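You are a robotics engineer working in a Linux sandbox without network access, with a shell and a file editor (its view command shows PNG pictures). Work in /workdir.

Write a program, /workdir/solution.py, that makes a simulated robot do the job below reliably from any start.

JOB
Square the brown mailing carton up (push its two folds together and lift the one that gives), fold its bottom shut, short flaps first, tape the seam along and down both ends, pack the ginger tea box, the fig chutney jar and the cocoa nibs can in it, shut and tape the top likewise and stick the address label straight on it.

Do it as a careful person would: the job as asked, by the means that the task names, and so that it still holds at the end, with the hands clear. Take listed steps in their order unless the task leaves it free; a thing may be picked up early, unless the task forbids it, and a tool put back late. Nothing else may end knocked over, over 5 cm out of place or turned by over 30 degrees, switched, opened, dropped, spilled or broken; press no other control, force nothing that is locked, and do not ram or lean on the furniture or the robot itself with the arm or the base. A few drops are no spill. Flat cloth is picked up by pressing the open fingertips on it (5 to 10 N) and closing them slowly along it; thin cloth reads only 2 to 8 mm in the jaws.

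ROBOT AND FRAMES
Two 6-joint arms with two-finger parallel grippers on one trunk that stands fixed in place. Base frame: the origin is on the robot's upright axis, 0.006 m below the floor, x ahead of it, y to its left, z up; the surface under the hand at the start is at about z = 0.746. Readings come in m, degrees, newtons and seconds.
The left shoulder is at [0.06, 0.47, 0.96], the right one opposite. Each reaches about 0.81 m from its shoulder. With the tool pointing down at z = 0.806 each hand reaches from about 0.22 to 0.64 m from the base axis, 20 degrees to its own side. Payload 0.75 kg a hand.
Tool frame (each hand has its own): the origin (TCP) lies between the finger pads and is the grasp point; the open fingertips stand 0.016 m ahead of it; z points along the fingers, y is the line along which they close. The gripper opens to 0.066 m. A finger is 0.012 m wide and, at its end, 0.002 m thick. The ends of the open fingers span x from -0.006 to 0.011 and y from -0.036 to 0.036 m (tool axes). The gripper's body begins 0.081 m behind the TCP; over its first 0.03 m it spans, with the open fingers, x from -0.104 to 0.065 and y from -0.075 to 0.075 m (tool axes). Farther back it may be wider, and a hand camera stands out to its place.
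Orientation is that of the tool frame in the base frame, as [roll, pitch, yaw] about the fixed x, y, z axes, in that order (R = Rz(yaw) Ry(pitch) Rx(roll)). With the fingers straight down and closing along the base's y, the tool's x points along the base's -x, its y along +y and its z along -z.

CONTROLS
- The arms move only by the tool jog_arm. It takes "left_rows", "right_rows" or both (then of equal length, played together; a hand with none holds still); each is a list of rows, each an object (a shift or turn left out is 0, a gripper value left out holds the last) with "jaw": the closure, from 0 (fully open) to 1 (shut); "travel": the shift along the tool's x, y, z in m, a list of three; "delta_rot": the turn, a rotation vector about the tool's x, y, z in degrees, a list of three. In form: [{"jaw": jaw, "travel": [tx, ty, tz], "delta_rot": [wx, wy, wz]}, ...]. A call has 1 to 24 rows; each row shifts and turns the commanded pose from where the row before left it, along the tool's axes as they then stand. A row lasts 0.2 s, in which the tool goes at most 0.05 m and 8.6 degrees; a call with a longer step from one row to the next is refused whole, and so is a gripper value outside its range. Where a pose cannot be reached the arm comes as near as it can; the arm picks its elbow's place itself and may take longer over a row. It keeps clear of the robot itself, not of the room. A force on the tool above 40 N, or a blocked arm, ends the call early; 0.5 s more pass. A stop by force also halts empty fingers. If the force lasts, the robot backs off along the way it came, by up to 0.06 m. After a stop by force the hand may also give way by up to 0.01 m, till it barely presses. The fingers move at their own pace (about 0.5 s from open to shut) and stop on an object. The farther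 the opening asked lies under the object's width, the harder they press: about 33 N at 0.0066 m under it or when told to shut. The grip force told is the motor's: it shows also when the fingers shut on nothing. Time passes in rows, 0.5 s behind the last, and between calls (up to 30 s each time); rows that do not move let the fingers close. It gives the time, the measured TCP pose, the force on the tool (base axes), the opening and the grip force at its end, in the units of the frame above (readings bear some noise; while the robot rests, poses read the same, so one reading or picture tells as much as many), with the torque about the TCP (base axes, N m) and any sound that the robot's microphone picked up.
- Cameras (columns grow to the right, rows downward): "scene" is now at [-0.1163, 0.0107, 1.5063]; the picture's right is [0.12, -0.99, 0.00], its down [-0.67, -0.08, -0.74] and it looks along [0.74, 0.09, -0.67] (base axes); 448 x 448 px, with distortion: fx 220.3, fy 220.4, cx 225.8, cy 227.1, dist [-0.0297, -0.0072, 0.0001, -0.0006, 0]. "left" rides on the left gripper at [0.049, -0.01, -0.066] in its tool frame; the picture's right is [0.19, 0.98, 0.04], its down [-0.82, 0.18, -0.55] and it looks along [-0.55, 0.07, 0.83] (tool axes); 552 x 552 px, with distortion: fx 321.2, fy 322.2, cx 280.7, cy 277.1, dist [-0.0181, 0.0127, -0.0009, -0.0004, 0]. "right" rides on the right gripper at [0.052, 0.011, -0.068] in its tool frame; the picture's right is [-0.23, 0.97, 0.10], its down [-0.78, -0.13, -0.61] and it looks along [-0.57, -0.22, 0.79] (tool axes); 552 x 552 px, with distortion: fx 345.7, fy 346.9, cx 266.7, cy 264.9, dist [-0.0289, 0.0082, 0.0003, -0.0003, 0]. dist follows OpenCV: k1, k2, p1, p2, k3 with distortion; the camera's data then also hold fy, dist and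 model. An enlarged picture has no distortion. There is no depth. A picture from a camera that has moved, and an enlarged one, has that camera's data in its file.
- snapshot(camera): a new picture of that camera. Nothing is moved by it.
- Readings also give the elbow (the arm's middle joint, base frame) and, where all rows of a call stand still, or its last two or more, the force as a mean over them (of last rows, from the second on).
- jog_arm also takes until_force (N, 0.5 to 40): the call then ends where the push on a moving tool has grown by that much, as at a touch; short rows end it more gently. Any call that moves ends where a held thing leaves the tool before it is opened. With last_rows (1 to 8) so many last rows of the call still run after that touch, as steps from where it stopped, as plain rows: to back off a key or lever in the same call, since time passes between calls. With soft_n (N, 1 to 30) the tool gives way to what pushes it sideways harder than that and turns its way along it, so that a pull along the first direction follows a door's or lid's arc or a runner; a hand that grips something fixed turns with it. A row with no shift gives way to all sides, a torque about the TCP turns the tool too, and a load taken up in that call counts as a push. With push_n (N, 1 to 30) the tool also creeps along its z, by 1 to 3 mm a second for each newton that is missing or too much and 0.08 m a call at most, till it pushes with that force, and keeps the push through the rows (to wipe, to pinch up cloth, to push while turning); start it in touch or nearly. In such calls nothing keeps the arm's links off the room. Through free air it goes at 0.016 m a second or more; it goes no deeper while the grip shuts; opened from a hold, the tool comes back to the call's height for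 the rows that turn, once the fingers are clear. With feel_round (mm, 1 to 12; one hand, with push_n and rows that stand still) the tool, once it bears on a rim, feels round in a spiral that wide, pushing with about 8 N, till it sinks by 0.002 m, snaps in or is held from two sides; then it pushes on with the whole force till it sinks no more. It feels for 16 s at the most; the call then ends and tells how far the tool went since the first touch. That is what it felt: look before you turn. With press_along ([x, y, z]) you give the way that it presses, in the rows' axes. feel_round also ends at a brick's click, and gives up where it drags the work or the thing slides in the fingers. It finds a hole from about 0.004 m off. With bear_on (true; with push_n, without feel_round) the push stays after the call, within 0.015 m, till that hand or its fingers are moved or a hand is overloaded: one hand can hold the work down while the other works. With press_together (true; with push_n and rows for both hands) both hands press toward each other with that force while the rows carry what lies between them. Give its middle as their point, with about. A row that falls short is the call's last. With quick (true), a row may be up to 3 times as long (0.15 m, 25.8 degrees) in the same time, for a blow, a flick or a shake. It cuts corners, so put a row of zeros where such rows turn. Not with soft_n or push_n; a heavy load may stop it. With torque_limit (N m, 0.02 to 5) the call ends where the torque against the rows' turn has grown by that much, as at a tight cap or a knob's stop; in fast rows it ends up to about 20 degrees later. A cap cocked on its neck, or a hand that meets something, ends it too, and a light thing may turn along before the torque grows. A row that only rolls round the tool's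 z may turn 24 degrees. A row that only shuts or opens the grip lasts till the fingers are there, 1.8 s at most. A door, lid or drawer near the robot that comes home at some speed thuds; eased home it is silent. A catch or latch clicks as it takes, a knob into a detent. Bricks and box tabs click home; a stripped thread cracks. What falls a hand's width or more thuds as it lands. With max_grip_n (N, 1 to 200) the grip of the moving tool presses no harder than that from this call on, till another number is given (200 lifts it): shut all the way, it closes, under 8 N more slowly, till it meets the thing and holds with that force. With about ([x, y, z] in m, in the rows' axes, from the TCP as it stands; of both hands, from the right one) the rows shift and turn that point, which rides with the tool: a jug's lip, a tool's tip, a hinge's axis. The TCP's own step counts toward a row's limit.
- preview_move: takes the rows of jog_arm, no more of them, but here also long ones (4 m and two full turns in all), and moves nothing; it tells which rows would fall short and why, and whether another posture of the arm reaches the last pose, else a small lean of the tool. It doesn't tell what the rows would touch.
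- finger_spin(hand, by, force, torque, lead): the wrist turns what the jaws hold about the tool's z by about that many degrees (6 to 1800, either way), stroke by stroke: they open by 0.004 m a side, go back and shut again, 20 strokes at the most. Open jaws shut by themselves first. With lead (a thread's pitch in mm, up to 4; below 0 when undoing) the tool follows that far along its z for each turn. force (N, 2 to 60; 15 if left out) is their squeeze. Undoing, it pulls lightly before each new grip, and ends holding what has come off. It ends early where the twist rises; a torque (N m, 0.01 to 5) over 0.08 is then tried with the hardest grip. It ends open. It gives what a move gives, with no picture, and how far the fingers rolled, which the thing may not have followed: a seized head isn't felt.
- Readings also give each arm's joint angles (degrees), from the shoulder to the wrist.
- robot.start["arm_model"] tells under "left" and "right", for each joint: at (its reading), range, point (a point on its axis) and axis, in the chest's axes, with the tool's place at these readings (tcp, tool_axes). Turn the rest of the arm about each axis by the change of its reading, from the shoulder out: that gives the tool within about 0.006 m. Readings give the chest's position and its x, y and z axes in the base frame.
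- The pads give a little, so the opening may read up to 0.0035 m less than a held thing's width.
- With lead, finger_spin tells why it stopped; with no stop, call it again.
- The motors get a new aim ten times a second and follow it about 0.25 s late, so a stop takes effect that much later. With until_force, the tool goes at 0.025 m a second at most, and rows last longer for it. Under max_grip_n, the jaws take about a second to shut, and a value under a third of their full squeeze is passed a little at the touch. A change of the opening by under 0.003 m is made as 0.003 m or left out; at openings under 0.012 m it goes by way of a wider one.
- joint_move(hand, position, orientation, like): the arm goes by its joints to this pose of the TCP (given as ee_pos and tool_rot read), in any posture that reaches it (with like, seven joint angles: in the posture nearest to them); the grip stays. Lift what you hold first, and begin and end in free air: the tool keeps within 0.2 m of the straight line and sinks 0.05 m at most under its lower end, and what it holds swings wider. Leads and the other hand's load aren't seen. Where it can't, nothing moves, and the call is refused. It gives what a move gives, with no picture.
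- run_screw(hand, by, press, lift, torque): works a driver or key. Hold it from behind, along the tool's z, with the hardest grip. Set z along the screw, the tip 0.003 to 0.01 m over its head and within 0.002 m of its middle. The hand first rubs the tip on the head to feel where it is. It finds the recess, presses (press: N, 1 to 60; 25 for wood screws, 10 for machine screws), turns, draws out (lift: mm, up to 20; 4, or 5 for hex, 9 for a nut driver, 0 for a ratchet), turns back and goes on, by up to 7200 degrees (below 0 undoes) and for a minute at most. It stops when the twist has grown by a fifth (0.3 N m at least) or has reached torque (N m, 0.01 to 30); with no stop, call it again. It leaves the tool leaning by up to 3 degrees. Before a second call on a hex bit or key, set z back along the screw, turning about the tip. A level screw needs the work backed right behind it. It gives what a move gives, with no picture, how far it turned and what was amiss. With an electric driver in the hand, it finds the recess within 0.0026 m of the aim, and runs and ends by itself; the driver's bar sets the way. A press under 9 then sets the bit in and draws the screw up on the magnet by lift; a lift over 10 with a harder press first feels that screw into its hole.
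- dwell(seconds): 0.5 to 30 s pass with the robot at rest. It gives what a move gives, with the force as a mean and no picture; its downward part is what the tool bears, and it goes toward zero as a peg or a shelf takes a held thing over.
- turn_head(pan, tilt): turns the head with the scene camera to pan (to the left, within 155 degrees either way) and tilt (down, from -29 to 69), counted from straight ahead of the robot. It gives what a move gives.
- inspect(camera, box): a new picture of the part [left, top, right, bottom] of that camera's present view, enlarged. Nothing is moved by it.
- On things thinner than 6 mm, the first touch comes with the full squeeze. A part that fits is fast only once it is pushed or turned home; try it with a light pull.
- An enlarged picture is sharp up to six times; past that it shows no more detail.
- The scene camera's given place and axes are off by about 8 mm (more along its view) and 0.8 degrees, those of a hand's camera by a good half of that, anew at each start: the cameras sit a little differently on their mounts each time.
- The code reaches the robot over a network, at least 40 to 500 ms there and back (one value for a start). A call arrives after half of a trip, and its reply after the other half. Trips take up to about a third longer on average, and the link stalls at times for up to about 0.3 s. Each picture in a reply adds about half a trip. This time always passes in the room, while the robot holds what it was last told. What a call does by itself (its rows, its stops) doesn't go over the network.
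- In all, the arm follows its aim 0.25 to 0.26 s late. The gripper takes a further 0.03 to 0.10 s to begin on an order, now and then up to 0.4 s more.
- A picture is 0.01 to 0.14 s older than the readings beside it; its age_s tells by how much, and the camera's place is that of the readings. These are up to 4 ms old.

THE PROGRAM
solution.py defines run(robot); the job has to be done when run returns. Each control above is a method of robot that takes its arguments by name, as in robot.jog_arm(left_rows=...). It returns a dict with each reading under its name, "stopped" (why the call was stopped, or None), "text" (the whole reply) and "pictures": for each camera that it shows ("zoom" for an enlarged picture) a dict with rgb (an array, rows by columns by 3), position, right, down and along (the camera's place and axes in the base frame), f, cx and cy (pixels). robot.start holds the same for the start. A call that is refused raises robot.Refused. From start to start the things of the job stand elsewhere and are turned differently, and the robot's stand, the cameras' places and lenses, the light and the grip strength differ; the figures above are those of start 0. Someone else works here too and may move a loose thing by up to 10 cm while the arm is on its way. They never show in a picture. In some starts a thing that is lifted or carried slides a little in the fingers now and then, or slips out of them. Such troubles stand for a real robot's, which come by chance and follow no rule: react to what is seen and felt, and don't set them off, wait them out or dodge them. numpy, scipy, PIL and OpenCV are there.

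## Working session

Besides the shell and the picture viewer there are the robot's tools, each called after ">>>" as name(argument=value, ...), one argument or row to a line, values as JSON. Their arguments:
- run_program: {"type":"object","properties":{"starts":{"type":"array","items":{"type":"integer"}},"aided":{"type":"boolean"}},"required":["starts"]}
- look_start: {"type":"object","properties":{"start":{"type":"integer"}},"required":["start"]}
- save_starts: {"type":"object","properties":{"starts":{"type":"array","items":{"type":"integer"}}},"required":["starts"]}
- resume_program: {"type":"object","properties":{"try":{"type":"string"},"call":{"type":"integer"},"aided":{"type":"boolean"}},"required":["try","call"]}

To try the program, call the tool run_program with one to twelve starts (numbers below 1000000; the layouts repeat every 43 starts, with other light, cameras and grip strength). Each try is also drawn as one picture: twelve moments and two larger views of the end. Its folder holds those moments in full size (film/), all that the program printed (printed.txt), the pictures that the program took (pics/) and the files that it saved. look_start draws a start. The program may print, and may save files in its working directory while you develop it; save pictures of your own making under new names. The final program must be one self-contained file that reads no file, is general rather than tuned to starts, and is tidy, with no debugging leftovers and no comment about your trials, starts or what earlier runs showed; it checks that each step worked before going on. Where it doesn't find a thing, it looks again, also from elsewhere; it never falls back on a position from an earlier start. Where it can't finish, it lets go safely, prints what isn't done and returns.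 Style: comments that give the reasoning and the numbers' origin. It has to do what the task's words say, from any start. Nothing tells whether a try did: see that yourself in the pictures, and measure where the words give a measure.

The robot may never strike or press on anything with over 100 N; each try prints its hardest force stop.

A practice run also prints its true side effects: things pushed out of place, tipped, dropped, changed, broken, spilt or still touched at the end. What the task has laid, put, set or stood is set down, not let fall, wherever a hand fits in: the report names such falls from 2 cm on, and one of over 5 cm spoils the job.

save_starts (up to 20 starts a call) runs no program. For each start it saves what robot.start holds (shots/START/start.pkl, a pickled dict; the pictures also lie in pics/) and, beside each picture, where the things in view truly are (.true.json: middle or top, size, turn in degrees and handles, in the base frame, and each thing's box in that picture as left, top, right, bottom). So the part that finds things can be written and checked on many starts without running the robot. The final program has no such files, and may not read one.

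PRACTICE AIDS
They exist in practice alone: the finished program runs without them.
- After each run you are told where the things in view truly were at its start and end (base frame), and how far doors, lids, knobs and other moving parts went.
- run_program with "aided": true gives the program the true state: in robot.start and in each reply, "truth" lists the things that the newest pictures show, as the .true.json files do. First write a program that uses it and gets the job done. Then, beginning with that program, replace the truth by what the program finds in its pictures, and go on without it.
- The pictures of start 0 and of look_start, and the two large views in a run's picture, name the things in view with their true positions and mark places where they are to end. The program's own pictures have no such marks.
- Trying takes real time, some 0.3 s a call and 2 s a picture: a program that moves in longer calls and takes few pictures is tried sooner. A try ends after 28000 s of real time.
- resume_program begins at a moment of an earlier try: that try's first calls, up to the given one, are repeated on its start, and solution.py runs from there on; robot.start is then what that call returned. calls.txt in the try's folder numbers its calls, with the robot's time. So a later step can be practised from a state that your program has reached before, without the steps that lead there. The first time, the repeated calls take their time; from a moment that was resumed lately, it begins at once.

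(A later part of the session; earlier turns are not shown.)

```bash
cd /workdir && ls && wc -l src/* && cat src/9_job.py
```

```text
__pycache__
dev
old
pics
runs
shots
solution.py
src
start0
study
tools
   144 src/1_geometry.py
   344 src/2_arms.py
   168 src/3_pictures.py
   194 src/4_things.py
   117 src/5_calibration.py
   200 src/6_scene.py
   278 src/7_ways.py
   159 src/8_plan.py
   542 src/9_job.py
  2146 total
# ----------------------------------------------------------------------------------- the job

class Job:
    """The steps. Each checks what it has done, and can be begun again after a Trouble."""

    def __init__(self, robot):
        self.rig = Rig(robot)
        self.scene = Scene(self.rig)
        self.left, self.right = self.rig.arms
        self.work = None        # the spot where the carton is to stand
        self.attempt = 0        # at the present step
        self.gun_home = None    # where the tape gun belongs
        self.grasp = SAGGED     # the hand's pose in the gun's frame
        self.notches = 0        # by how many the gun presses harder than planned
        self.sealed = None      # the rim whose seam has been taped last
        self.pinch = None       # how the hand holds the label
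        self.way_back = None    # down to where the thing in the hand came from

    def stages(self):
        return [('find the things', self.scene.survey),
                ('square the carton up', self.square_up), ('stand it up', self.stand_up),
                ('fold the bottom shut', self.fold), ('tape the bottom', self.tape),
                ('lay the carton down', self.lay_down), ('set it upright', self.set_upright),
                *[(f'pack the {name}', self.pack) for name in PACKING],
                ('fold the top shut', self.fold), ('tape the top', self.tape), ('stick the label on', self.label)]

    def persist(self, step, tries=5):
        for attempt in range(tries):
            try:
                self.attempt = attempt
                return step()
            except Trouble as trouble:
                if attempt == tries - 1:
                    raise
                print(f'Trying again, as {trouble}.')
                self.let_go()

    def let_go(self):
        """Backs the hands off, puts what they hold back where it came from (except the label), and parks them."""
        for arm in self.rig.arms[::-1]:
            with contextlib.suppress(Trouble):
                self.rig.go(arm, arm.pose, above(arm.pose @ Pose(-.02 * Z), .04), step=.01)
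                arm.anchored = False
                for _ in range(5):
                    if arm.clearance(arm.q, self.scene.blocks())[0] < .01:
                        self.rig.go(arm, above(arm.aim @ Pose(-.008 * Z), .02), step=.01)
        for arm in self.rig.arms:
            for _ in range(3):
                with contextlib.suppress(Trouble):
                    if arm.weight and arm.width > .003:
                        self.put_down(arm, *self.way_back)
                    elif arm.weight:
                        arm.hold()
                    self.scene.park(arm)
                    break

    def enter(self, arm, ways, width=None, touched=(), enough=AMPLE):
        """Chooses one of the ways, which may touch the things `touched`, and goes to its start."""
        choice = arm.choose(ways, BODY + self.scene.blocks(*touched), enough=enough, width=width)
        if choice.margin < -.004:
            raise Trouble(f'the {arm.side} hand has no room or no reach for its way')
        self.scene.travel(arm, choice.path[0], width)
        return choice.way

    def enter_carton(self, arm, ways, width=None, enough=AMPLE):
        return self.enter(arm, self.scene.carton.pose @ ways, width, [self.scene.carton], enough)

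    def hover(self, arm, thing, ways):
        """Goes to the start of one of the ways (in a thing's frame) and has another look, as someone
        may have moved the thing meanwhile. Gives the way that it has chosen."""
        for _ in range(4):
            planned = thing.pose
            way = self.enter(arm, planned @ ways, WIDE, [thing], .01)
            self.scene.find(thing, arm)
            if apart(planned, thing.pose) < .015:
                if norm(arm.aim.p - way[0].p) > .001:       # it has made way for the scene camera
                    self.enter(arm, [way], WIDE, [thing])
                return planned.inverse() @ way
        raise Trouble(f'the {thing.name} does not stay in one place')

    def pick(self, arm, good, grasps):
        way = self.hover(arm, good, descents(grasps))
        grasp, way, half = as_held(good, way[-1]), good.pose @ way, good.blocks()[0][1]
        self.rig.go(arm, *way[1:], step=.012)
        self.grip(arm, good, good.seen.width, 12)
        balls = np.array([(x, 0, z, half[1]) for x in (half[1] - half[0], half[0] - half[1]) for z in (.02, .04)])
        arm.hold(carried(balls, grasp), 1)
        self.way_back = good, [way]
        self.rig.go(arm, *way[1::-1], step=.015)
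        return grasp

    def grip(self, arm, thing, width, force):
        self.rig.jaws(arm, 0, force)
        if not .7 * width < arm.width < 1.2 * width:
            self.rig.jaws(arm, WIDE)
            raise Trouble(f'the jaws did not close on the {thing.name}')

    def put_down(self, arm, thing, ways, gap=.03, into=None):
        """Sets what the hand holds down along one of the ways, with a light push so that it does
        not fall, opens by `gap` and comes back. Gives the hand's pose down there."""
        way = self.enter(arm, ways, touched=[thing, into], enough=.008)
        if into:
            self.make_sure()
        self.rig.go(arm, *way[1:-1], way[-1].shifted(ZERO, -Z * (1 + arm.weight)), step=.009)
        if arm.width < .01:
            raise Trouble(f'the {thing.name} has slipped out of the hand')
        self.rig.jaws(arm, arm.width + gap)
        arm.hold()
        self.rig.go(arm, above(way[-1], .02), *[pose for pose in way[::-1] if pose.p[2] > way[-1].p[2] + .05], step=.015)
        return way[-1]

    def draw_out(self, box):
        """Where the robot's plate leaves no room for a finger beside the box, slides it out with the
        fingertips on its top. It goes mostly lengthwise, as it would tip across its width."""
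        def room(move):
            return distance_to(blocks, points_in(box.blocks(box.pose @ Pose(move)))).min()

        depth = .002
        for _ in range(6):
            if distance_to(BASE, box.pose @ lattice((0,), (-.068, .068), (.07,))).min() > 0:
                return
            blocks, inward = BODY + self.scene.blocks(box), -np.sign(box.pose.R[0, 1])
            ways = descents([touching((0, .008 * inward, box.seen.height - depth), tool(yaw, tilt))
                             for tilt in (0, 10, -10) for yaw in (90, -90)])
            arm = max(self.rig.arms, key=lambda arm: arm.choose(box.pose @ ways, blocks, width=WIDE).margin)
            self.scene.park(self.rig.other(arm))
            way, before = self.hover(arm, box, ways), box.pose
            hand, move = way[-1], max(lattice((-.065, .065), (-.035, 0, .035), (0,)), key=room)
            self.rig.go(arm, *before @ [way[1], hand, hand.shifted(ZERO, -6 * Z), hand.shifted(move, 3 * unit(move) - 6 * Z),
                                        hand.shifted(move, -6 * Z), way[1].shifted(move), way[0].shifted(move)], step=.008)
            box.seen.pose = before @ Pose(move)
            self.scene.find(box, arm)
            if apart(before, box.pose) < .03:       # it is lower than it looks
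                depth += .0025
        raise Trouble(f'the {box.name} does not come away from the robot')

    def bring(self, good, keep_clear=NOTHING, waiting=()):
        """Takes an article to a free place outside the balls `keep_clear`. If it is hemmed in, it
        has to wait till its nearest neighbour is gone."""
        def ways(grasp):
            return [place @ descents([grasp])[0] for place in places]

        def distance(other):
            return 1 if other in (good, *waiting) else norm(other.pose.p - good.pose.p)

        if good.turned:
            self.draw_out(good)
        places = places_for(self.scene, good, keep_clear, self.work.pose)
        blocks, plans = BODY + self.scene.blocks(good), [(-1, None, None)]
        for arm, tilt in itertools.product(self.rig.arms, (0, 18, 32)):
            grasps = goods_grasps(good, tilt)
            pick = arm.choose(good.pose @ descents(grasps), blocks, width=WIDE, enough=.01)
            if pick.margin > 0 and places:
                options = ways(as_held(good, good.pose.inverse() @ pick.way[-1]))
                put = arm.choose(options, blocks, enough=.008, width=WIDE)
                plans.append((min(pick.margin, put.margin, .008) - 1e-5 * options.index(put.way), arm, grasps))
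        margin, arm, grasps = max(plans, key=lambda plan: plan[0])
        neighbour = min(self.scene.goods, key=distance)
        if margin < .002 and distance(neighbour) < .12:
            self.bring(neighbour, np.vstack([keep_clear, (*good.pose.p, .09)]), (good, *waiting))
            return self.bring(good, keep_clear, waiting)
        if arm is None:
            raise Trouble(f'no hand can take the {good.name}')
        self.scene.park(self.rig.other(arm))
        grasp = self.pick(arm, good, grasps)
        good.seen.pose = self.put_down(arm, good, ways(grasp)) @ grasp.inverse()
        self.scene.find(good, arm)

    def clear(self, balls):
        """Moves the loose things that are among the balls."""
        scene = self.scene
        if in_way(scene.gun, balls):
            place = place_for_gun(scene, balls)
            self.take_gun()
            self.lay_gun(place)
        for good in sorted(scene.goods, key=lambda good: -good.pose.p[1]):
            if in_way(good, balls):
                self.bring(good, balls)

    def drag(self, goal, force):
        """Slides the flat carton, with a hand near each fold. If the left one does not reach it
        yet, the right one, which cannot turn it alone, brings the left fold to its place."""
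        scene, here, end = self.scene, self.scene.carton.pose, goal
        ways = {self.left: dragging(.03 - END, ((0, 20), (20, 35))), self.right: dragging(.17) + dragging(.12)}
        if self.left.choose(here @ ways[self.left], BODY + scene.blocks(scene.carton), width=0).margin < 0:
            ways = {self.right: dragging(.05 - END) + dragging(0) + dragging(SIDE)}
            end = here.shifted(goal @ (-END * X) - here @ (-END * X))
            scene.park(self.left)
        hands = {arm: here.inverse() @ self.enter_carton(arm, options, 0, .008)[1] for arm, options in ways.items()}
        if self.unmoved():
            self.rig.trace({arm: [here @ above(pose, .015), here @ pose] for arm, pose in hands.items()}, .012)
            pull = 3 * unit(end.p - here.p) - force * Z
            self.rig.trace({arm: [(spot @ pose).shifted(ZERO, pull) for spot in here.toward(end, (.1, .4, .7, 1))]
                            + [end @ pose, end @ above(pose, .09)] for arm, pose in hands.items()}, .012)
            scene.carton.seen.pose = goal
        if self.left not in hands:
            scene.park(self.right)
        scene.find(scene.carton)

    def unmoved(self, slack=.012):
        """Another look at the carton when the hands have come: someone may have moved it meanwhile."""
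        before = self.scene.carton.seen
        if self.scene.spot(self.scene.carton) and apart(before.pose, self.scene.carton.pose) > slack:
            return False
        self.scene.carton.seen = before     # that view was the freer one
        return True

    def make_sure(self):
        """The same for the opened carton; the hands hide more of it, so small differences mean nothing."""
        if not self.unmoved(.03):
            raise Trouble('the carton has been moved')

    def raised(self):
        return getattr(self.scene.carton.seen, 'skew', FLAT)

    def make_room(self):
        """Clears the way and slides the flat carton till it can be opened. Ends with the hands
        over its folds, and gives their ways."""
        scene = self.scene
        self.work = self.work or working_spot(scene)
        for count in range(7):
            # Once it is partly raised, sliding would press it flat again.
            spot = opening_spot(scene, .005 + .002 * count + .0005 * (self.raised() - FLAT))
            self.clear(np.vstack([spot.balls, self.work.balls]))
            if spot.pose is not scene.carton.pose:
                self.drag(spot.pose, min(7 + count, 11))
                continue
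            ways = [self.enter_carton(arm, [way], WIDE) for arm, way in zip(self.rig.arms, opening())]
            if self.unmoved():
                return ways
        raise Trouble('the carton does not come to where it can be opened')

    def expect(self, state):
        """Checks that the carton has come into a new state. Away from where the hands have left it,
        other edges may mimic that state, so there the old one has to fit worse."""
        scene = self.scene
        seen = scene.sight(state)
        if seen.quality > SURE and apart(seen.pose, state.pose) < .04:
            scene.carton, state.seen = state, seen
            return
        if state.model is scene.carton.model or scene.sight(scene.carton).quality < max(seen.quality, FAINT):
            scene.carton = state
        scene.find(scene.carton)
        if scene.carton is not state:
            raise Trouble('the carton has stayed as it was')

    def lying(self, pose, near):
        return Thing('carton', lying_carton, lying_room, pose, 20, skew=(70, 105), near=(near, near))

    def standing(self, pose, rim, **folds):
        folds = folds or dict.fromkeys(('left', 'right', 'near', 'far'), (-15, 15))
        return Thing('carton', standing_carton, standing_room, pose, 20, rim=(rim, rim), skew=(72, 102), **folds)

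    def square_up(self):
        rig, scene = self.rig, self.scene
        scene.find(scene.carton)
        ways = self.make_room()
        frame, hands = scene.carton.pose, functools.partial(raising, tilt=(33, 25, 40)[self.attempt % 3])
        start = max(FLAT, self.raised() - 1.5)
        scene.carton.sizes['skew'] = FLAT, 95     # should it slip, it stays partly raised
        rig.both(frame @ [hands(start, gap=.008)], step=.01)
        # The left hand gives way a little, so that its joints' friction helps it to hold.
        touch, frame = frame @ Pose(X * .004), frame @ Pose(X * -.002)
        rig.both([touch @ hands(start, 3), frame @ hands(start, SQUEEZE)], step=.003)
        rig.both(frame @ [hands(angle, SQUEEZE) for angle in (2.3, 3, 4, 5, 6, 8, *np.linspace(10, 102.5, 38)) if angle > start])
        rig.go(self.left, *ways[0][-2:])
        # Card springs back by some 45 degrees, so it is bent past square by as much.
        rig.go(self.right, *[frame @ hands(angle, SQUEEZE)[1] for angle in np.linspace(105, 134, 12)])
        rig.call('dwell', seconds=4)
        back = [frame @ hands(angle)[1].shifted(X * WIDTH * (cos(125) - cos(134))) for angle in range(125, 80, -5)]
        rig.go(self.right, *back, back[-1].shifted(frame.R @ (.05, 0, .06)))
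        self.expect(self.lying(frame @ Pose(X * .015), -TUBE))

    def roll(self, roll, result):
        """Takes the carton between the hands, rolls it over and sets it down as the Thing `result`."""
        rig, scene = self.rig, self.scene
        before, after, angle = roll
        seen = scene.carton.seen
        lean = X * cos(seen.skew) * (before.p[2] if scene.carton.model is lying_carton else before.p[1])
        ways = rolling(seen.pose @ before.shifted(lean), result.pose @ after, angle)
        pairs = [*zip(*[self.enter(*choice, [scene.carton]) for choice in zip(rig.arms, ways, (WIDE, 0))])]
        self.make_sure()
        rig.both(pairs[1:2])
        rig.both(pairs[2:3], step=.005)
        rig.both(pairs[3:-3], step=.015)
        rig.both(pairs[-3:-1], step=.007)
        rig.both(pairs[-1:])
        self.expect(result)

    def stand_up(self):
        self.roll(STAND_UP, self.standing(self.work.pose, BOTTOM_UP))

    def lay_down(self):
        self.roll(LAY_DOWN, self.lying(self.work.pose @ ON_ITS_SIDE, -WALL / 2))

    def set_upright(self):
        self.roll(SET_UPRIGHT, self.standing(self.work.pose, UPRIGHT))

    def settle(self, slack):
        """Slides the standing carton back to its spot if it has strayed, which also squares it."""
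        seen = self.scene.carton.seen
        if apart(seen.pose, self.work.pose) > slack or abs(seen.skew - 90) > 6:
            result, axis = copy.deepcopy(self.scene.carton), Pose(Z * (seen.rim - .028))
            result.seen.pose = self.work.pose
            self.roll((axis, axis, 0), result)

    def see_flaps(self):
        scene = self.scene
        scene.carton = self.standing(scene.carton.pose, scene.carton.seen.rim, near=(-15, 90), far=(-15, 90))
        scene.find(scene.carton)
        return scene.carton.seen

    def fold_three(self, frame, rim):
        """Both short flaps at once, so that their pushes cancel. The right hand then wedges them
        down while the left one folds the near flap, which locks them."""
        rig, left, right = self.rig, self.left, self.right
        folder, _ = (frame.R.T @ self.enter_carton(arm, ways, WIDE, .01)[0].R for arm, ways in zip(rig.arms, folding(rim)))
        self.make_sure()
        rig.both(zip(*frame @ [sweeping(short_flap, rim, -1, folder), sweeping(short_flap, rim, 1, WEDGE)]))
        rig.go(right, *frame @ [wedging(rim, -.001, (-2, 0, -1.5)), wedging(rim, .016, -2.5 * Z)], step=.004)
        off = short_flap(rim, -1, folder, 60, .02)
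        rig.go(left, *frame @ [short_flap(rim, -1, folder, 80), off], step=.01)
        rig.go(left, *frame @ [off.shifted((-.04, 0, .06)), *sweeping(long_flap, rim, -1, folder)], width=0)
        rig.jaws(right, .04)
        rig.go(right, *frame @ [wedging(rim, -.095), wedging(rim, -.11).shifted(.06 * X)])
        rig.go(left, *frame @ closing(long_flap, rim, -1, folder)[::-1])

    def fold_far_flap(self, frame, rim):
        """It takes some 5 N, more than friction holds the carton with, so the right hand backs it."""
        rig, left, right = self.rig, self.left, self.right
        far, near = (self.enter_carton(*choice, .01) for choice in zip(rig.arms, folding(rim)[2:], (0, WIDE)))
        flap = long_flap, rim, 1, frame.R.T @ far[0].R
        rig.go(right, *near[1:])
        rig.jaws(right, BACKING_JAWS, 12)
        rig.go(left, *frame @ (sweeping(*flap) + closing(*flap)[::-1]))
        rig.go(left, left.aim.shifted(frame.R @ (-.08, 0, .02)))
        rig.jaws(right, WIDE)
        rig.go(right, *near[::-1], near[0].shifted(frame.R @ (.13, .04, .06)))

    def fold(self):
        self.see_flaps()
        self.settle(.015)
        before = self.scene.carton.seen
        if before.near < 30:
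            self.fold_three(before.pose, before.rim)
        self.fold_far_flap(before.pose, before.rim)
        # Once folded, the far flap is seen edge on and may be missed; it has given way if the carton has not.
        after = self.see_flaps()
        if after.near < 30 or after.far < 30 and apart(before.pose, after.pose) > .025:
            raise Trouble('the carton has slid away from under the fingers')

    def take_gun(self):
        gun, right = self.scene.gun, self.right
        way = self.hover(right, gun, gun_ways())
        way, self.gun_home = gun.pose @ way, self.gun_home or gun.pose
        self.rig.go(right, above(way[-1], .04), way[-1], step=.012)
        # Under the full grip it would stop somewhere short of sagging all the way.
        self.grip(right, gun, .022, 16)
        self.hold_gun(SAGGED)
        self.rig.go(right, *way[-2::-1], step=.012)
        self.rig.jaws(right, 0)

    def lay_gun(self, place):
        self.gauge_gun()
        self.put_down(self.right, self.scene.gun, laying(place, self.grasp), WIDE)
        self.scene.gun.seen.pose = place
        self.scene.find(self.scene.gun, self.right)

    def return_gun(self, place):
        gun = self.scene.gun
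        if not len(self.right.load):
            self.scene.find(gun)
            if apart(gun.pose, place) < .035:
                return
            self.take_gun()
        self.lay_gun(place)
        if apart(gun.pose, place) > .035:
            raise Trouble('the tape gun is not back in its place')

    def hold_gun(self, grasp):
        self.grasp, self.way_back = grasp, (self.scene.gun, laying(self.scene.gun.pose, grasp))
        self.right.hold(carried(GUN_BALLS, grasp), 3.4, grasp.inverse() @ ROLL, grasp.inverse() @ ROLLER, .23)

    def gauge_gun(self):
        """Measures how the gun sits in the jaws, holding it so that the camera looks across them."""
        scene, right = self.scene, self.right
        self.enter(right, [[standing((x, y, scene.table + z), yaw) @ Pose(R=turn('y', slope) @ turn('x', 90)) @ self.grasp]
                           for slope, yaw, z, y, x in lattice((112, 100), (-70, -85), (.3, .42), (-.5, -.42), (.4, .45))],
                   touched=[scene.gun])
        outline = Outline(held_gun, right.pose @ self.grasp.inverse() @ IN_JAWS, x=.03, y=.035, yaw=20, flex=6)
        seen = outline.fit([scene.zoom(outline.extent)])
        if seen.quality > .3:       # the hand hides half of it
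            self.hold_gun(IN_JAWS @ seen.pose.inverse() @ right.pose)

    def press(self, run, inward):
        way = [pose.shifted(.0012 * self.notches * inward, pose.push + .4 * self.notches * inward) for pose in run]
        self.rig.go(self.right, *self.scene.carton.pose @ way, step=.005)

    def roll_tape(self, run, inward, sound='rip', anew=False):
        """Takes the gun through a run, and tells whether the tape was heard. It sticks only where the
        roller bears on it, with a rip every 20 mm or so. Failing that, presses `inward` a notch
        harder from here on: at the run's end, which lays the slack tape too, or all `anew`."""
        for self.notches in range(self.notches, self.notches + 5):
            since = len(self.rig.sounds)
            self.press(run, inward)
            if any(word in self.rig.sounds[since:] for word in (sound, 'snap')):
                return True
            run = run if anew else run[-1:]
        return False

    def lay_strip(self):
        """Tells whether the strip was heard to run in one piece up the right wall and along the seam."""
        rig, scene, left, right = self.rig, self.scene, self.left, self.right
        frame, rim = scene.carton.pose, scene.carton.seen.rim
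        way = self.enter_carton(left, straddling(rim), WIDE)
        self.make_sure()
        rig.go(left, *way[1:], step=.008)
        options = [taping(rim, self.grasp, flattest) for flattest in range(34, 44, 2)]
        ways = [frame @ sum(runs.values(), []) for runs in options]
        runs = options[ways.index(self.enter(right, ways, touched=[scene.carton, scene.gun], enough=-.003))]
        rig.go(right, frame @ runs['near'][1], step=.012)
        self.notches = 0
        begun = self.roll_tape(runs['right end'], -X, anew=True) and self.roll_tape(runs['right edge'], -X)
        rig.sounds = ''
        if not (begun and self.roll_tape(runs['right seam'], -Z)):
            raise Trouble('the tape does not stick')
        # The tape holds the flaps by now, so the left hand can get out of its path.
        rig.go(left, above(left.aim, .04).shifted(frame.R @ (-.04, 0, 0)))
        rig.go(left, *self.enter_carton(left, cornering(rim), 0, .006)[1:], step=.008)
        checks, heights = zip(*[(self.roll_tape([pose], -Z), right.height) for pose in runs['left seam']])
        # The roller drops by 15 mm or more as it leaves the top.
        for pose in runs['left edge']:
            if right.height > heights[-2] - .009:
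                rig.go(right, frame @ pose, step=.005)
        whole = all(checks) and 'snap' not in rig.sounds
        # This way round the gun has up to 10 degrees of play in the jaws. The hand takes that up
        # by turning, till the roller is felt to bear; less will do where the tape is heard.
        play = 0
        for pose in frame @ runs['left end']:
            rig.sounds = ''
            for play in np.arange(play, 12, 1.5):
                rig.go(right, Pose(pose.p, pose.R @ turn('z', -play), pose.push), step=.005)
                if right.felt(frame.R @ X) > (1.2 if rig.sounds else 2.4):
                    break
        if not rig.sounds.endswith('snap'):
            self.roll_tape(runs['cut'], X, 'snap')
        rig.go(right, *frame @ runs['away'], step=.012)
        rig.go(left, above(left.aim, .05))
        return whole

    def tape(self):
        scene = self.scene
        rim = self.see_flaps().rim
        way = scene.carton.pose @ sum(taping(rim, SAGGED).values(), [])
        self.settle(.025 if self.right.choose([way], BODY).margin > .002 else .005)
        self.take_gun()
        self.gauge_gun()
        if self.grasp.p[2] > SAGGED.p[2] + .012:
            raise Trouble('the gun has slid out to the fingertips')
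        if self.lay_strip():
            self.sealed = rim
        scene.carton = Thing('carton', taped_carton, taped_room, scene.carton.pose, 20, rim=(rim, rim), skew=(82, 98))
        self.persist(functools.partial(self.return_gun, scene.gun.pose if scene.goods else self.gun_home))
        scene.park(self.left)
        scene.find(scene.carton)
        # A further strip adds to the ones before; it is not worth it for the last few millimetres.
        if self.sealed != rim or scene.taped_down() < .046 - .004 * self.attempt:
            raise Trouble('the tape does not run along the seam and down both ends')

    def pack(self):
        scene, right = self.scene, self.right
        good = scene.goods[0]
        self.settle(.035)
        scene.find(good)
        if good.turned:
            self.draw_out(good)
        grasps = packing_grasps(good)
        if right.choose(good.pose @ descents(grasps), BODY + scene.blocks(good), width=WIDE).margin < .002:
            self.bring(good)
        scene.park(self.left)
        grasp = self.pick(right, good, grasps)
        self.put_down(right, good, [scene.carton.pose @ packing(good.name, grasp)], .008, scene.carton)
        scene.goods.remove(good)
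        scene.find(scene.carton)

    def take_label(self):
        rig, scene, left = self.rig, self.scene, self.left

        def margin(pinch):
            return min(.008, *(left.choose(thing.pose @ ways, BODY + scene.blocks(thing), width=0).margin
                               for thing, ways in ((scene.feeder, peeling(pinch)), (scene.carton, [labelling(pinch)]))))

        scene.park(left)
        scene.find(scene.feeder)
        if max(map(margin, PINCHES)) < .002 and self.attempt % 2 == 0:      # the carton may be in the way
            self.work.pose @= Pose(X * .025)
            self.settle(0)
        self.pinch = max(PINCHES, key=margin)
        way = self.enter(left, scene.feeder.pose @ peeling(self.pinch), LABEL_JAWS, [scene.feeder], .004)
        rig.go(left, *way[1:3], step=.006)
        rig.jaws(left, 0)
        rig.go(left, *way[3:], step=.005)
        left.hold(LABEL_BALLS)

    def label(self):
        rig, scene, left, right = self.rig, self.scene, self.left, self.right
        if not len(left.load):
            self.take_label()
        way, frame = self.enter_carton(left, [labelling(self.pinch)]), scene.carton.pose
        if scene.look(scene.feeder, scene.feeder.pose).quality > SURE:      # its outline includes the label
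            left.hold()
            raise Trouble('the label has stayed on the feeder')
        self.enter_carton(right, [[dabbing(.11, .09), dabbing(-.05)]], .045)
        self.make_sure()
        rig.go(left, *way[1:4], step=.004)
        rig.go(right, *frame @ [dabbing(.01, .03), dabbing(.01, .01), dabbing(.01)], step=.008)
        rig.go(left, above(way[3], .005), width=.014)
        left.hold()
        rig.go(left, *way[4:], step=.006)
        # Stroking would take the light carton along, so the label is dabbed down.
        rig.go(right, *frame @ [dabbing(x, height) for x in (.01, .03, .048, -.01, -.03, -.048) for height in (.01, 0, .01)],
               step=.008)
        for arm in (right, left):
            scene.park(arm)
        scene.find(scene.carton)
        place = scene.carton.pose @ LABEL_PLACE
        seen = scene.look(Thing('label', label, None, place, 20), place, .03, 20)
        if seen.quality < SURE or abs(seen.pose.yaw - scene.carton.pose.yaw) > 6:
            raise Trouble('the label is not to be seen straight on the carton')


def run(robot):
    job = Job(robot)
    stages = job.stages()
    try:
        while stages:
            job.persist(stages[0][1])
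            del stages[0]
        print('The carton is packed, taped and labelled.')
    except Trouble as trouble:
        job.let_go()
        print(f'Stopped, as {trouble}. Not done: {", ".join(name for name, _ in stages)}.')
```

```bash
cd /workdir && cat src/6_scene.py
```

```text
# ---------------------------------------------------------------------------- finding things

# Postures in which each hand's camera looks at the middle of the table from 0.2 to 0.3 m, with
# all joints as different as can be, so that their errors can be told apart.
LOOKOUTS = {
    'left': [(-57, 7, 101, 32, 52, 117), (-70, 1, 145, 93, 48, -5), (-61, 8, 112, -37, 36, -45),
             (-35, -20, 144, -68, 30, -71), (-56, 6, 123, -148, -24, -148),
             (2, 6, 137, 120, -72, -153), (-34, 7, 104, 143, -52, 63)],
    'right': [(-22, 7, 134, 59, 81, 11), (-1, 2, 116, 11, 58, -134), (-31, -12, 143, -122, -35, -96),
              (40, 8, 98, -154, -64, -80), (55, -3, 145, -117, 34, -4),
              (40, -20, 143, -18, 53, 81), (49, 7, 107, 148, -80, 137)]}
# High up and to the side, where an arm hides nothing from the scene camera.
PARKS = {'left': (.3, .47, 1.06), 'right': (.25, -.65, 1.08)}
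# An outline that is really there lies on edges for this share of its length; for the smaller one
# where it hardly stands out from the table. Misplaced ones reach up to 0.55.
SURE, FAINT = .66, .6


class Scene:
    """What is where on the table, as the cameras show it."""

    def __init__(self, rig):
        self.rig = rig
        self.table, self.seat, self.top = .742, Pose(), None     # until they are calibrated
        self.whole = None
        self.carton = self.gun = self.feeder = self.leaflet = None
        self.goods = []
        # Until the things are found, keep above anything as tall as the goods, and out of the
        # far middle of the table, where a leaflet stands up.
        self.unknown = [block(Pose(), (.1, -1.2, .5), (1.3, .8, .83)),
                        block(Pose(), (.55, -.7, .7), (1, .12, 1.02))]

    def blocks(self, *but):
        things = [self.carton, self.gun, self.feeder, self.leaflet, *self.goods]
        return self.unknown or [part for thing in things if thing not in but for part in thing.blocks()]

    def travel(self, arm, posture, width=None, but=()):
        top = block(Pose(), (0, -1.5, 0), (1.5, 1.5, self.table))
        self.rig.travel(arm, posture, [top, *BODY, *self.blocks(*but)], width)

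    def park(self, arm):
        self.travel(arm, arm.solve([Pose(PARKS[arm.side], tool(0, 0))], 1)[0][0])

    def zoom(self, points):
        """The part of the scene camera's view that holds the points, enlarged six times at most."""
        pixels = self.whole.project(np.reshape(points, (-1, 3)))
        size = len(self.whole.rgb)
        half = np.clip(np.ptp(pixels, axis=0).max() / 2 + 7, size / 12, size / 2)
        middle = np.clip((pixels.min(0) + pixels.max(0)) / 2, half, size - half)
        box = np.rint([*middle - half, *middle + half]).astype(int).tolist()
        view = View(self.rig.call('inspect', camera='scene', box=box)['pictures']['zoom'])
        view.camera = view.camera @ self.seat
        for arm in self.rig.arms:
            middles, radii = arm.balls(arm.read + arm.offset, load=NOTHING)
            view.hide(BASE, middles[0], radii)
        return view

    def hand_view(self, arm):
        view = View(self.rig.call('inspect', camera=arm.side, box=[16, 16, 536, 536])['pictures']['zoom'])
        view.camera = arm.camera(view.camera, arm.read)
        middles, radii = arm.balls(arm.read + arm.offset, load=NOTHING)
        view.hide((), middles[0], radii)
        return view

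    def thirds(self):
        """The table within the arms' reach, in three overlapping parts: frame and picture of each."""
        frames = [Pose((.44, y, self.table)) for y in (.12, -.22, -.58)]
        parts = [(frame, self.zoom(frame @ lattice((-.24, .26), (-.23, .23), (0,)))) for frame in frames]
        if self.leaflet:        # its drawings could be taken for the things
            for _, view in parts:
                view.hide(self.leaflet.blocks())
        return parts

    def tour(self):
        """A shot from each lookout."""
        shots = []
        for arm in self.rig.arms:
            for posture in LOOKOUTS[arm.side]:
                self.travel(arm, vec(*posture))
                shots.append((self.hand_view(arm), arm, arm.read))
            self.park(arm)
        return shots

    def outline(self, thing, frame, reach, turned):
        yaw = {'yaw': turned} if thing.turned else {}
        return Outline(thing.model, frame, x=reach, y=reach, **yaw, **thing.sizes)

    def look(self, thing, frame, reach=.02, turned=8, arm=None):
        """How a thing is seen near `frame`, by the scene camera or by that of an arm."""
        outline = self.outline(thing, frame, reach, turned)
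        return outline.fit([self.hand_view(arm) if arm else self.zoom(outline.extent)])

    def peek(self, thing, frame):
        """The same, seen from 0.33 m by the camera of a free hand that reaches there."""
        ways = [[Pose(frame.p, tool(yaw, tilt)) @ Pose((.13, 0, -.21))] for tilt in (0, 20) for yaw in range(0, 360, 45)]
        for arm in self.rig.arms:
            choice = arm.choose(ways, BODY + self.blocks(), self.rig.other(arm), width=WIDE)
            if choice.margin > .005 and not len(arm.load):
                self.travel(arm, choice.path[0], WIDE)
                seen = self.look(thing, frame, arm=arm)
                self.park(arm)
                return seen
        return self.look(thing, frame)

    def guesses(self, thing, parts):
        """The likeliest place in each part of the table, the best first."""
        guesses = [self.outline(thing, Pose((*frame.p[:2], thing.pose.p[2]), thing.pose.R), .26,
                                thing.turned).fit([view]) for frame, view in parts]
        return sorted(guesses, key=lambda guess: -guess.quality)

    def search(self, thing, parts):
        """Looks closely at these places, also from elsewhere, till the thing is there."""
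        for look, guess in itertools.product([self.look, self.peek], self.guesses(thing, parts)):
            seen = look(thing, guess.pose)
            if seen.quality > SURE:
                thing.seen = seen
                return True
        return False

    def locate(self, thing, parts):
        """The same, and if need be once more with new pictures."""
        if not self.search(thing, parts) and not self.search(thing, self.thirds()):
            raise Trouble(f'the {thing.name} is nowhere to be seen')
        return thing

    def sight(self, thing, arm=None):
        """How a thing is seen where it should be, or failing that, round about."""
        seen = self.look(thing, thing.pose, arm=arm)
        if seen.quality > SURE:
            return seen
        return max(seen, self.look(thing, self.look(thing, thing.pose, .13, 40).pose), key=lambda fit: fit.quality)

    def spot(self, thing, arm=None, least=SURE):
        """Notes that, if the thing is really there. Close to where it should be, the quality `least` will do."""
        seen = self.sight(thing, arm)
        if seen.quality > (least if norm(seen.pose.p - thing.pose.p) < .04 else SURE):
            thing.seen = seen
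        return thing.seen is seen

    def find(self, thing, arm=None):
        """The same, and then once more with the arms out of the way, all over the table."""
        if not self.spot(thing, arm):
            for each in self.rig.arms:
                self.park(each)
            if not self.spot(thing, least=FAINT) and not self.search(thing, self.thirds()):
                raise Trouble(f'the {thing.name} is not to be seen as it should be')

    def taped_down(self):
        """How far the tape runs down the carton's left end. It is a deeper brown than the card
        beside it, which has 1.7 times as much blue for its red, or more."""
        seen, depths = self.carton.seen, np.arange(.02, .06, .003)
        points = seen.pose @ np.array([[(y * cos(seen.skew) - END - CARD / 2, y, seen.rim + 2 * CARD - depth)
                                        for y in (-.014, -.006, .006, .014, -.042, -.034, .034, .042)] for depth in depths])
        view = self.zoom(points)
        blue = view.tints[view.index(view.project(points))][..., :2].prod(-1)
        return depths[np.median(blue[:, 4:], 1) < 1.35 * np.median(blue[:, :4], 1)].min(initial=.06)

    def on_table(self, points):
        """How far the outermost point lies within the part of the table that is known."""
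        return min(cv2.pointPolygonTest(self.top, point[:2].tolist(), True) for point in points)

    def survey(self):
        """Calibrates cameras and arms, and finds the things."""
        for arm in self.rig.arms:
            self.park(arm)
        self.rig.call('turn_head', pan=-15, tilt=52)
        self.whole = View(self.rig.call('snapshot', camera='scene')['pictures']['scene'])
        parts = self.thirds()
        self.carton = Thing('carton', flat_carton, flat_room, standing(Z * self.table, -90), 50)
        self.carton.seen = max((self.look(self.carton, guess.pose) for guess in self.guesses(self.carton, parts)),
                               key=lambda seen: seen.quality)
        x, y, _ = (self.carton.pose.inverse() @ np.dstack([GROUND, 0 * GROUND[..., 0]])).transpose(2, 0, 1)
        relief = ramp(x, (-END, WIDTH - END, WIDTH + END), (.0075, .0128, .0128), 0, 0) * (abs(y) < TUBE)
        shots = [(view, None, None) for _, view in parts] + self.tour()
        self.table, self.seat, self.top = calibrate(shots, self.rig.arms, self.table, relief, self.rig.dice)

        facing = standing(Z * self.table, -90)
        self.leaflet = self.locate(Thing('leaflet', leaflet, leaflet_room, Pose(facing.p), 30), self.thirds())
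        self.carton.seen.pose = facing
        self.gun = Thing('tape gun', tape_gun, gun_room, facing.shifted(Z * GUN_HALF), 180)
        self.feeder = Thing('label feeder', feeder, feeder_room, facing, 80)
        self.goods = [
            Thing('ginger tea box', tea_box, goods_room, facing, 90,
                  length=(.075, .098), width=(.038, .052), height=(.052, .07)),
            Thing('cocoa nibs can', can, goods_room, facing, None, width=(.046, .062), height=(.062, .084)),
            Thing('fig chutney jar', jar, goods_room, facing, None, width=(.05, .054), height=(.064, .068))]
        parts = self.thirds()
        for thing in (self.carton, self.gun, self.feeder, *self.goods):
            self.locate(thing, parts)
        self.unknown = []
        self.widen_table()

    def widen_table(self):
        """The calibration has seen the table's front part; adds the rest, up to its side edges."""
        outline = Outline(table_sides, self.leaflet.pose, y=.15, yaw=14)
        seen = outline.fit([self.zoom(outline.extent)])
        if seen.quality > SURE:
            front = ((self.top[:, 0] - seen.pose.p[:2]) @ seen.pose.R[:2, 0]).min()
            corners = seen.pose @ lattice((front + .05, .1), (.02 - TABLE_HALF, TABLE_HALF - .02), (0,))
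            self.top = cv2.convexHull(np.float32(np.vstack([self.top[:, 0], corners[:, :2]])))
```

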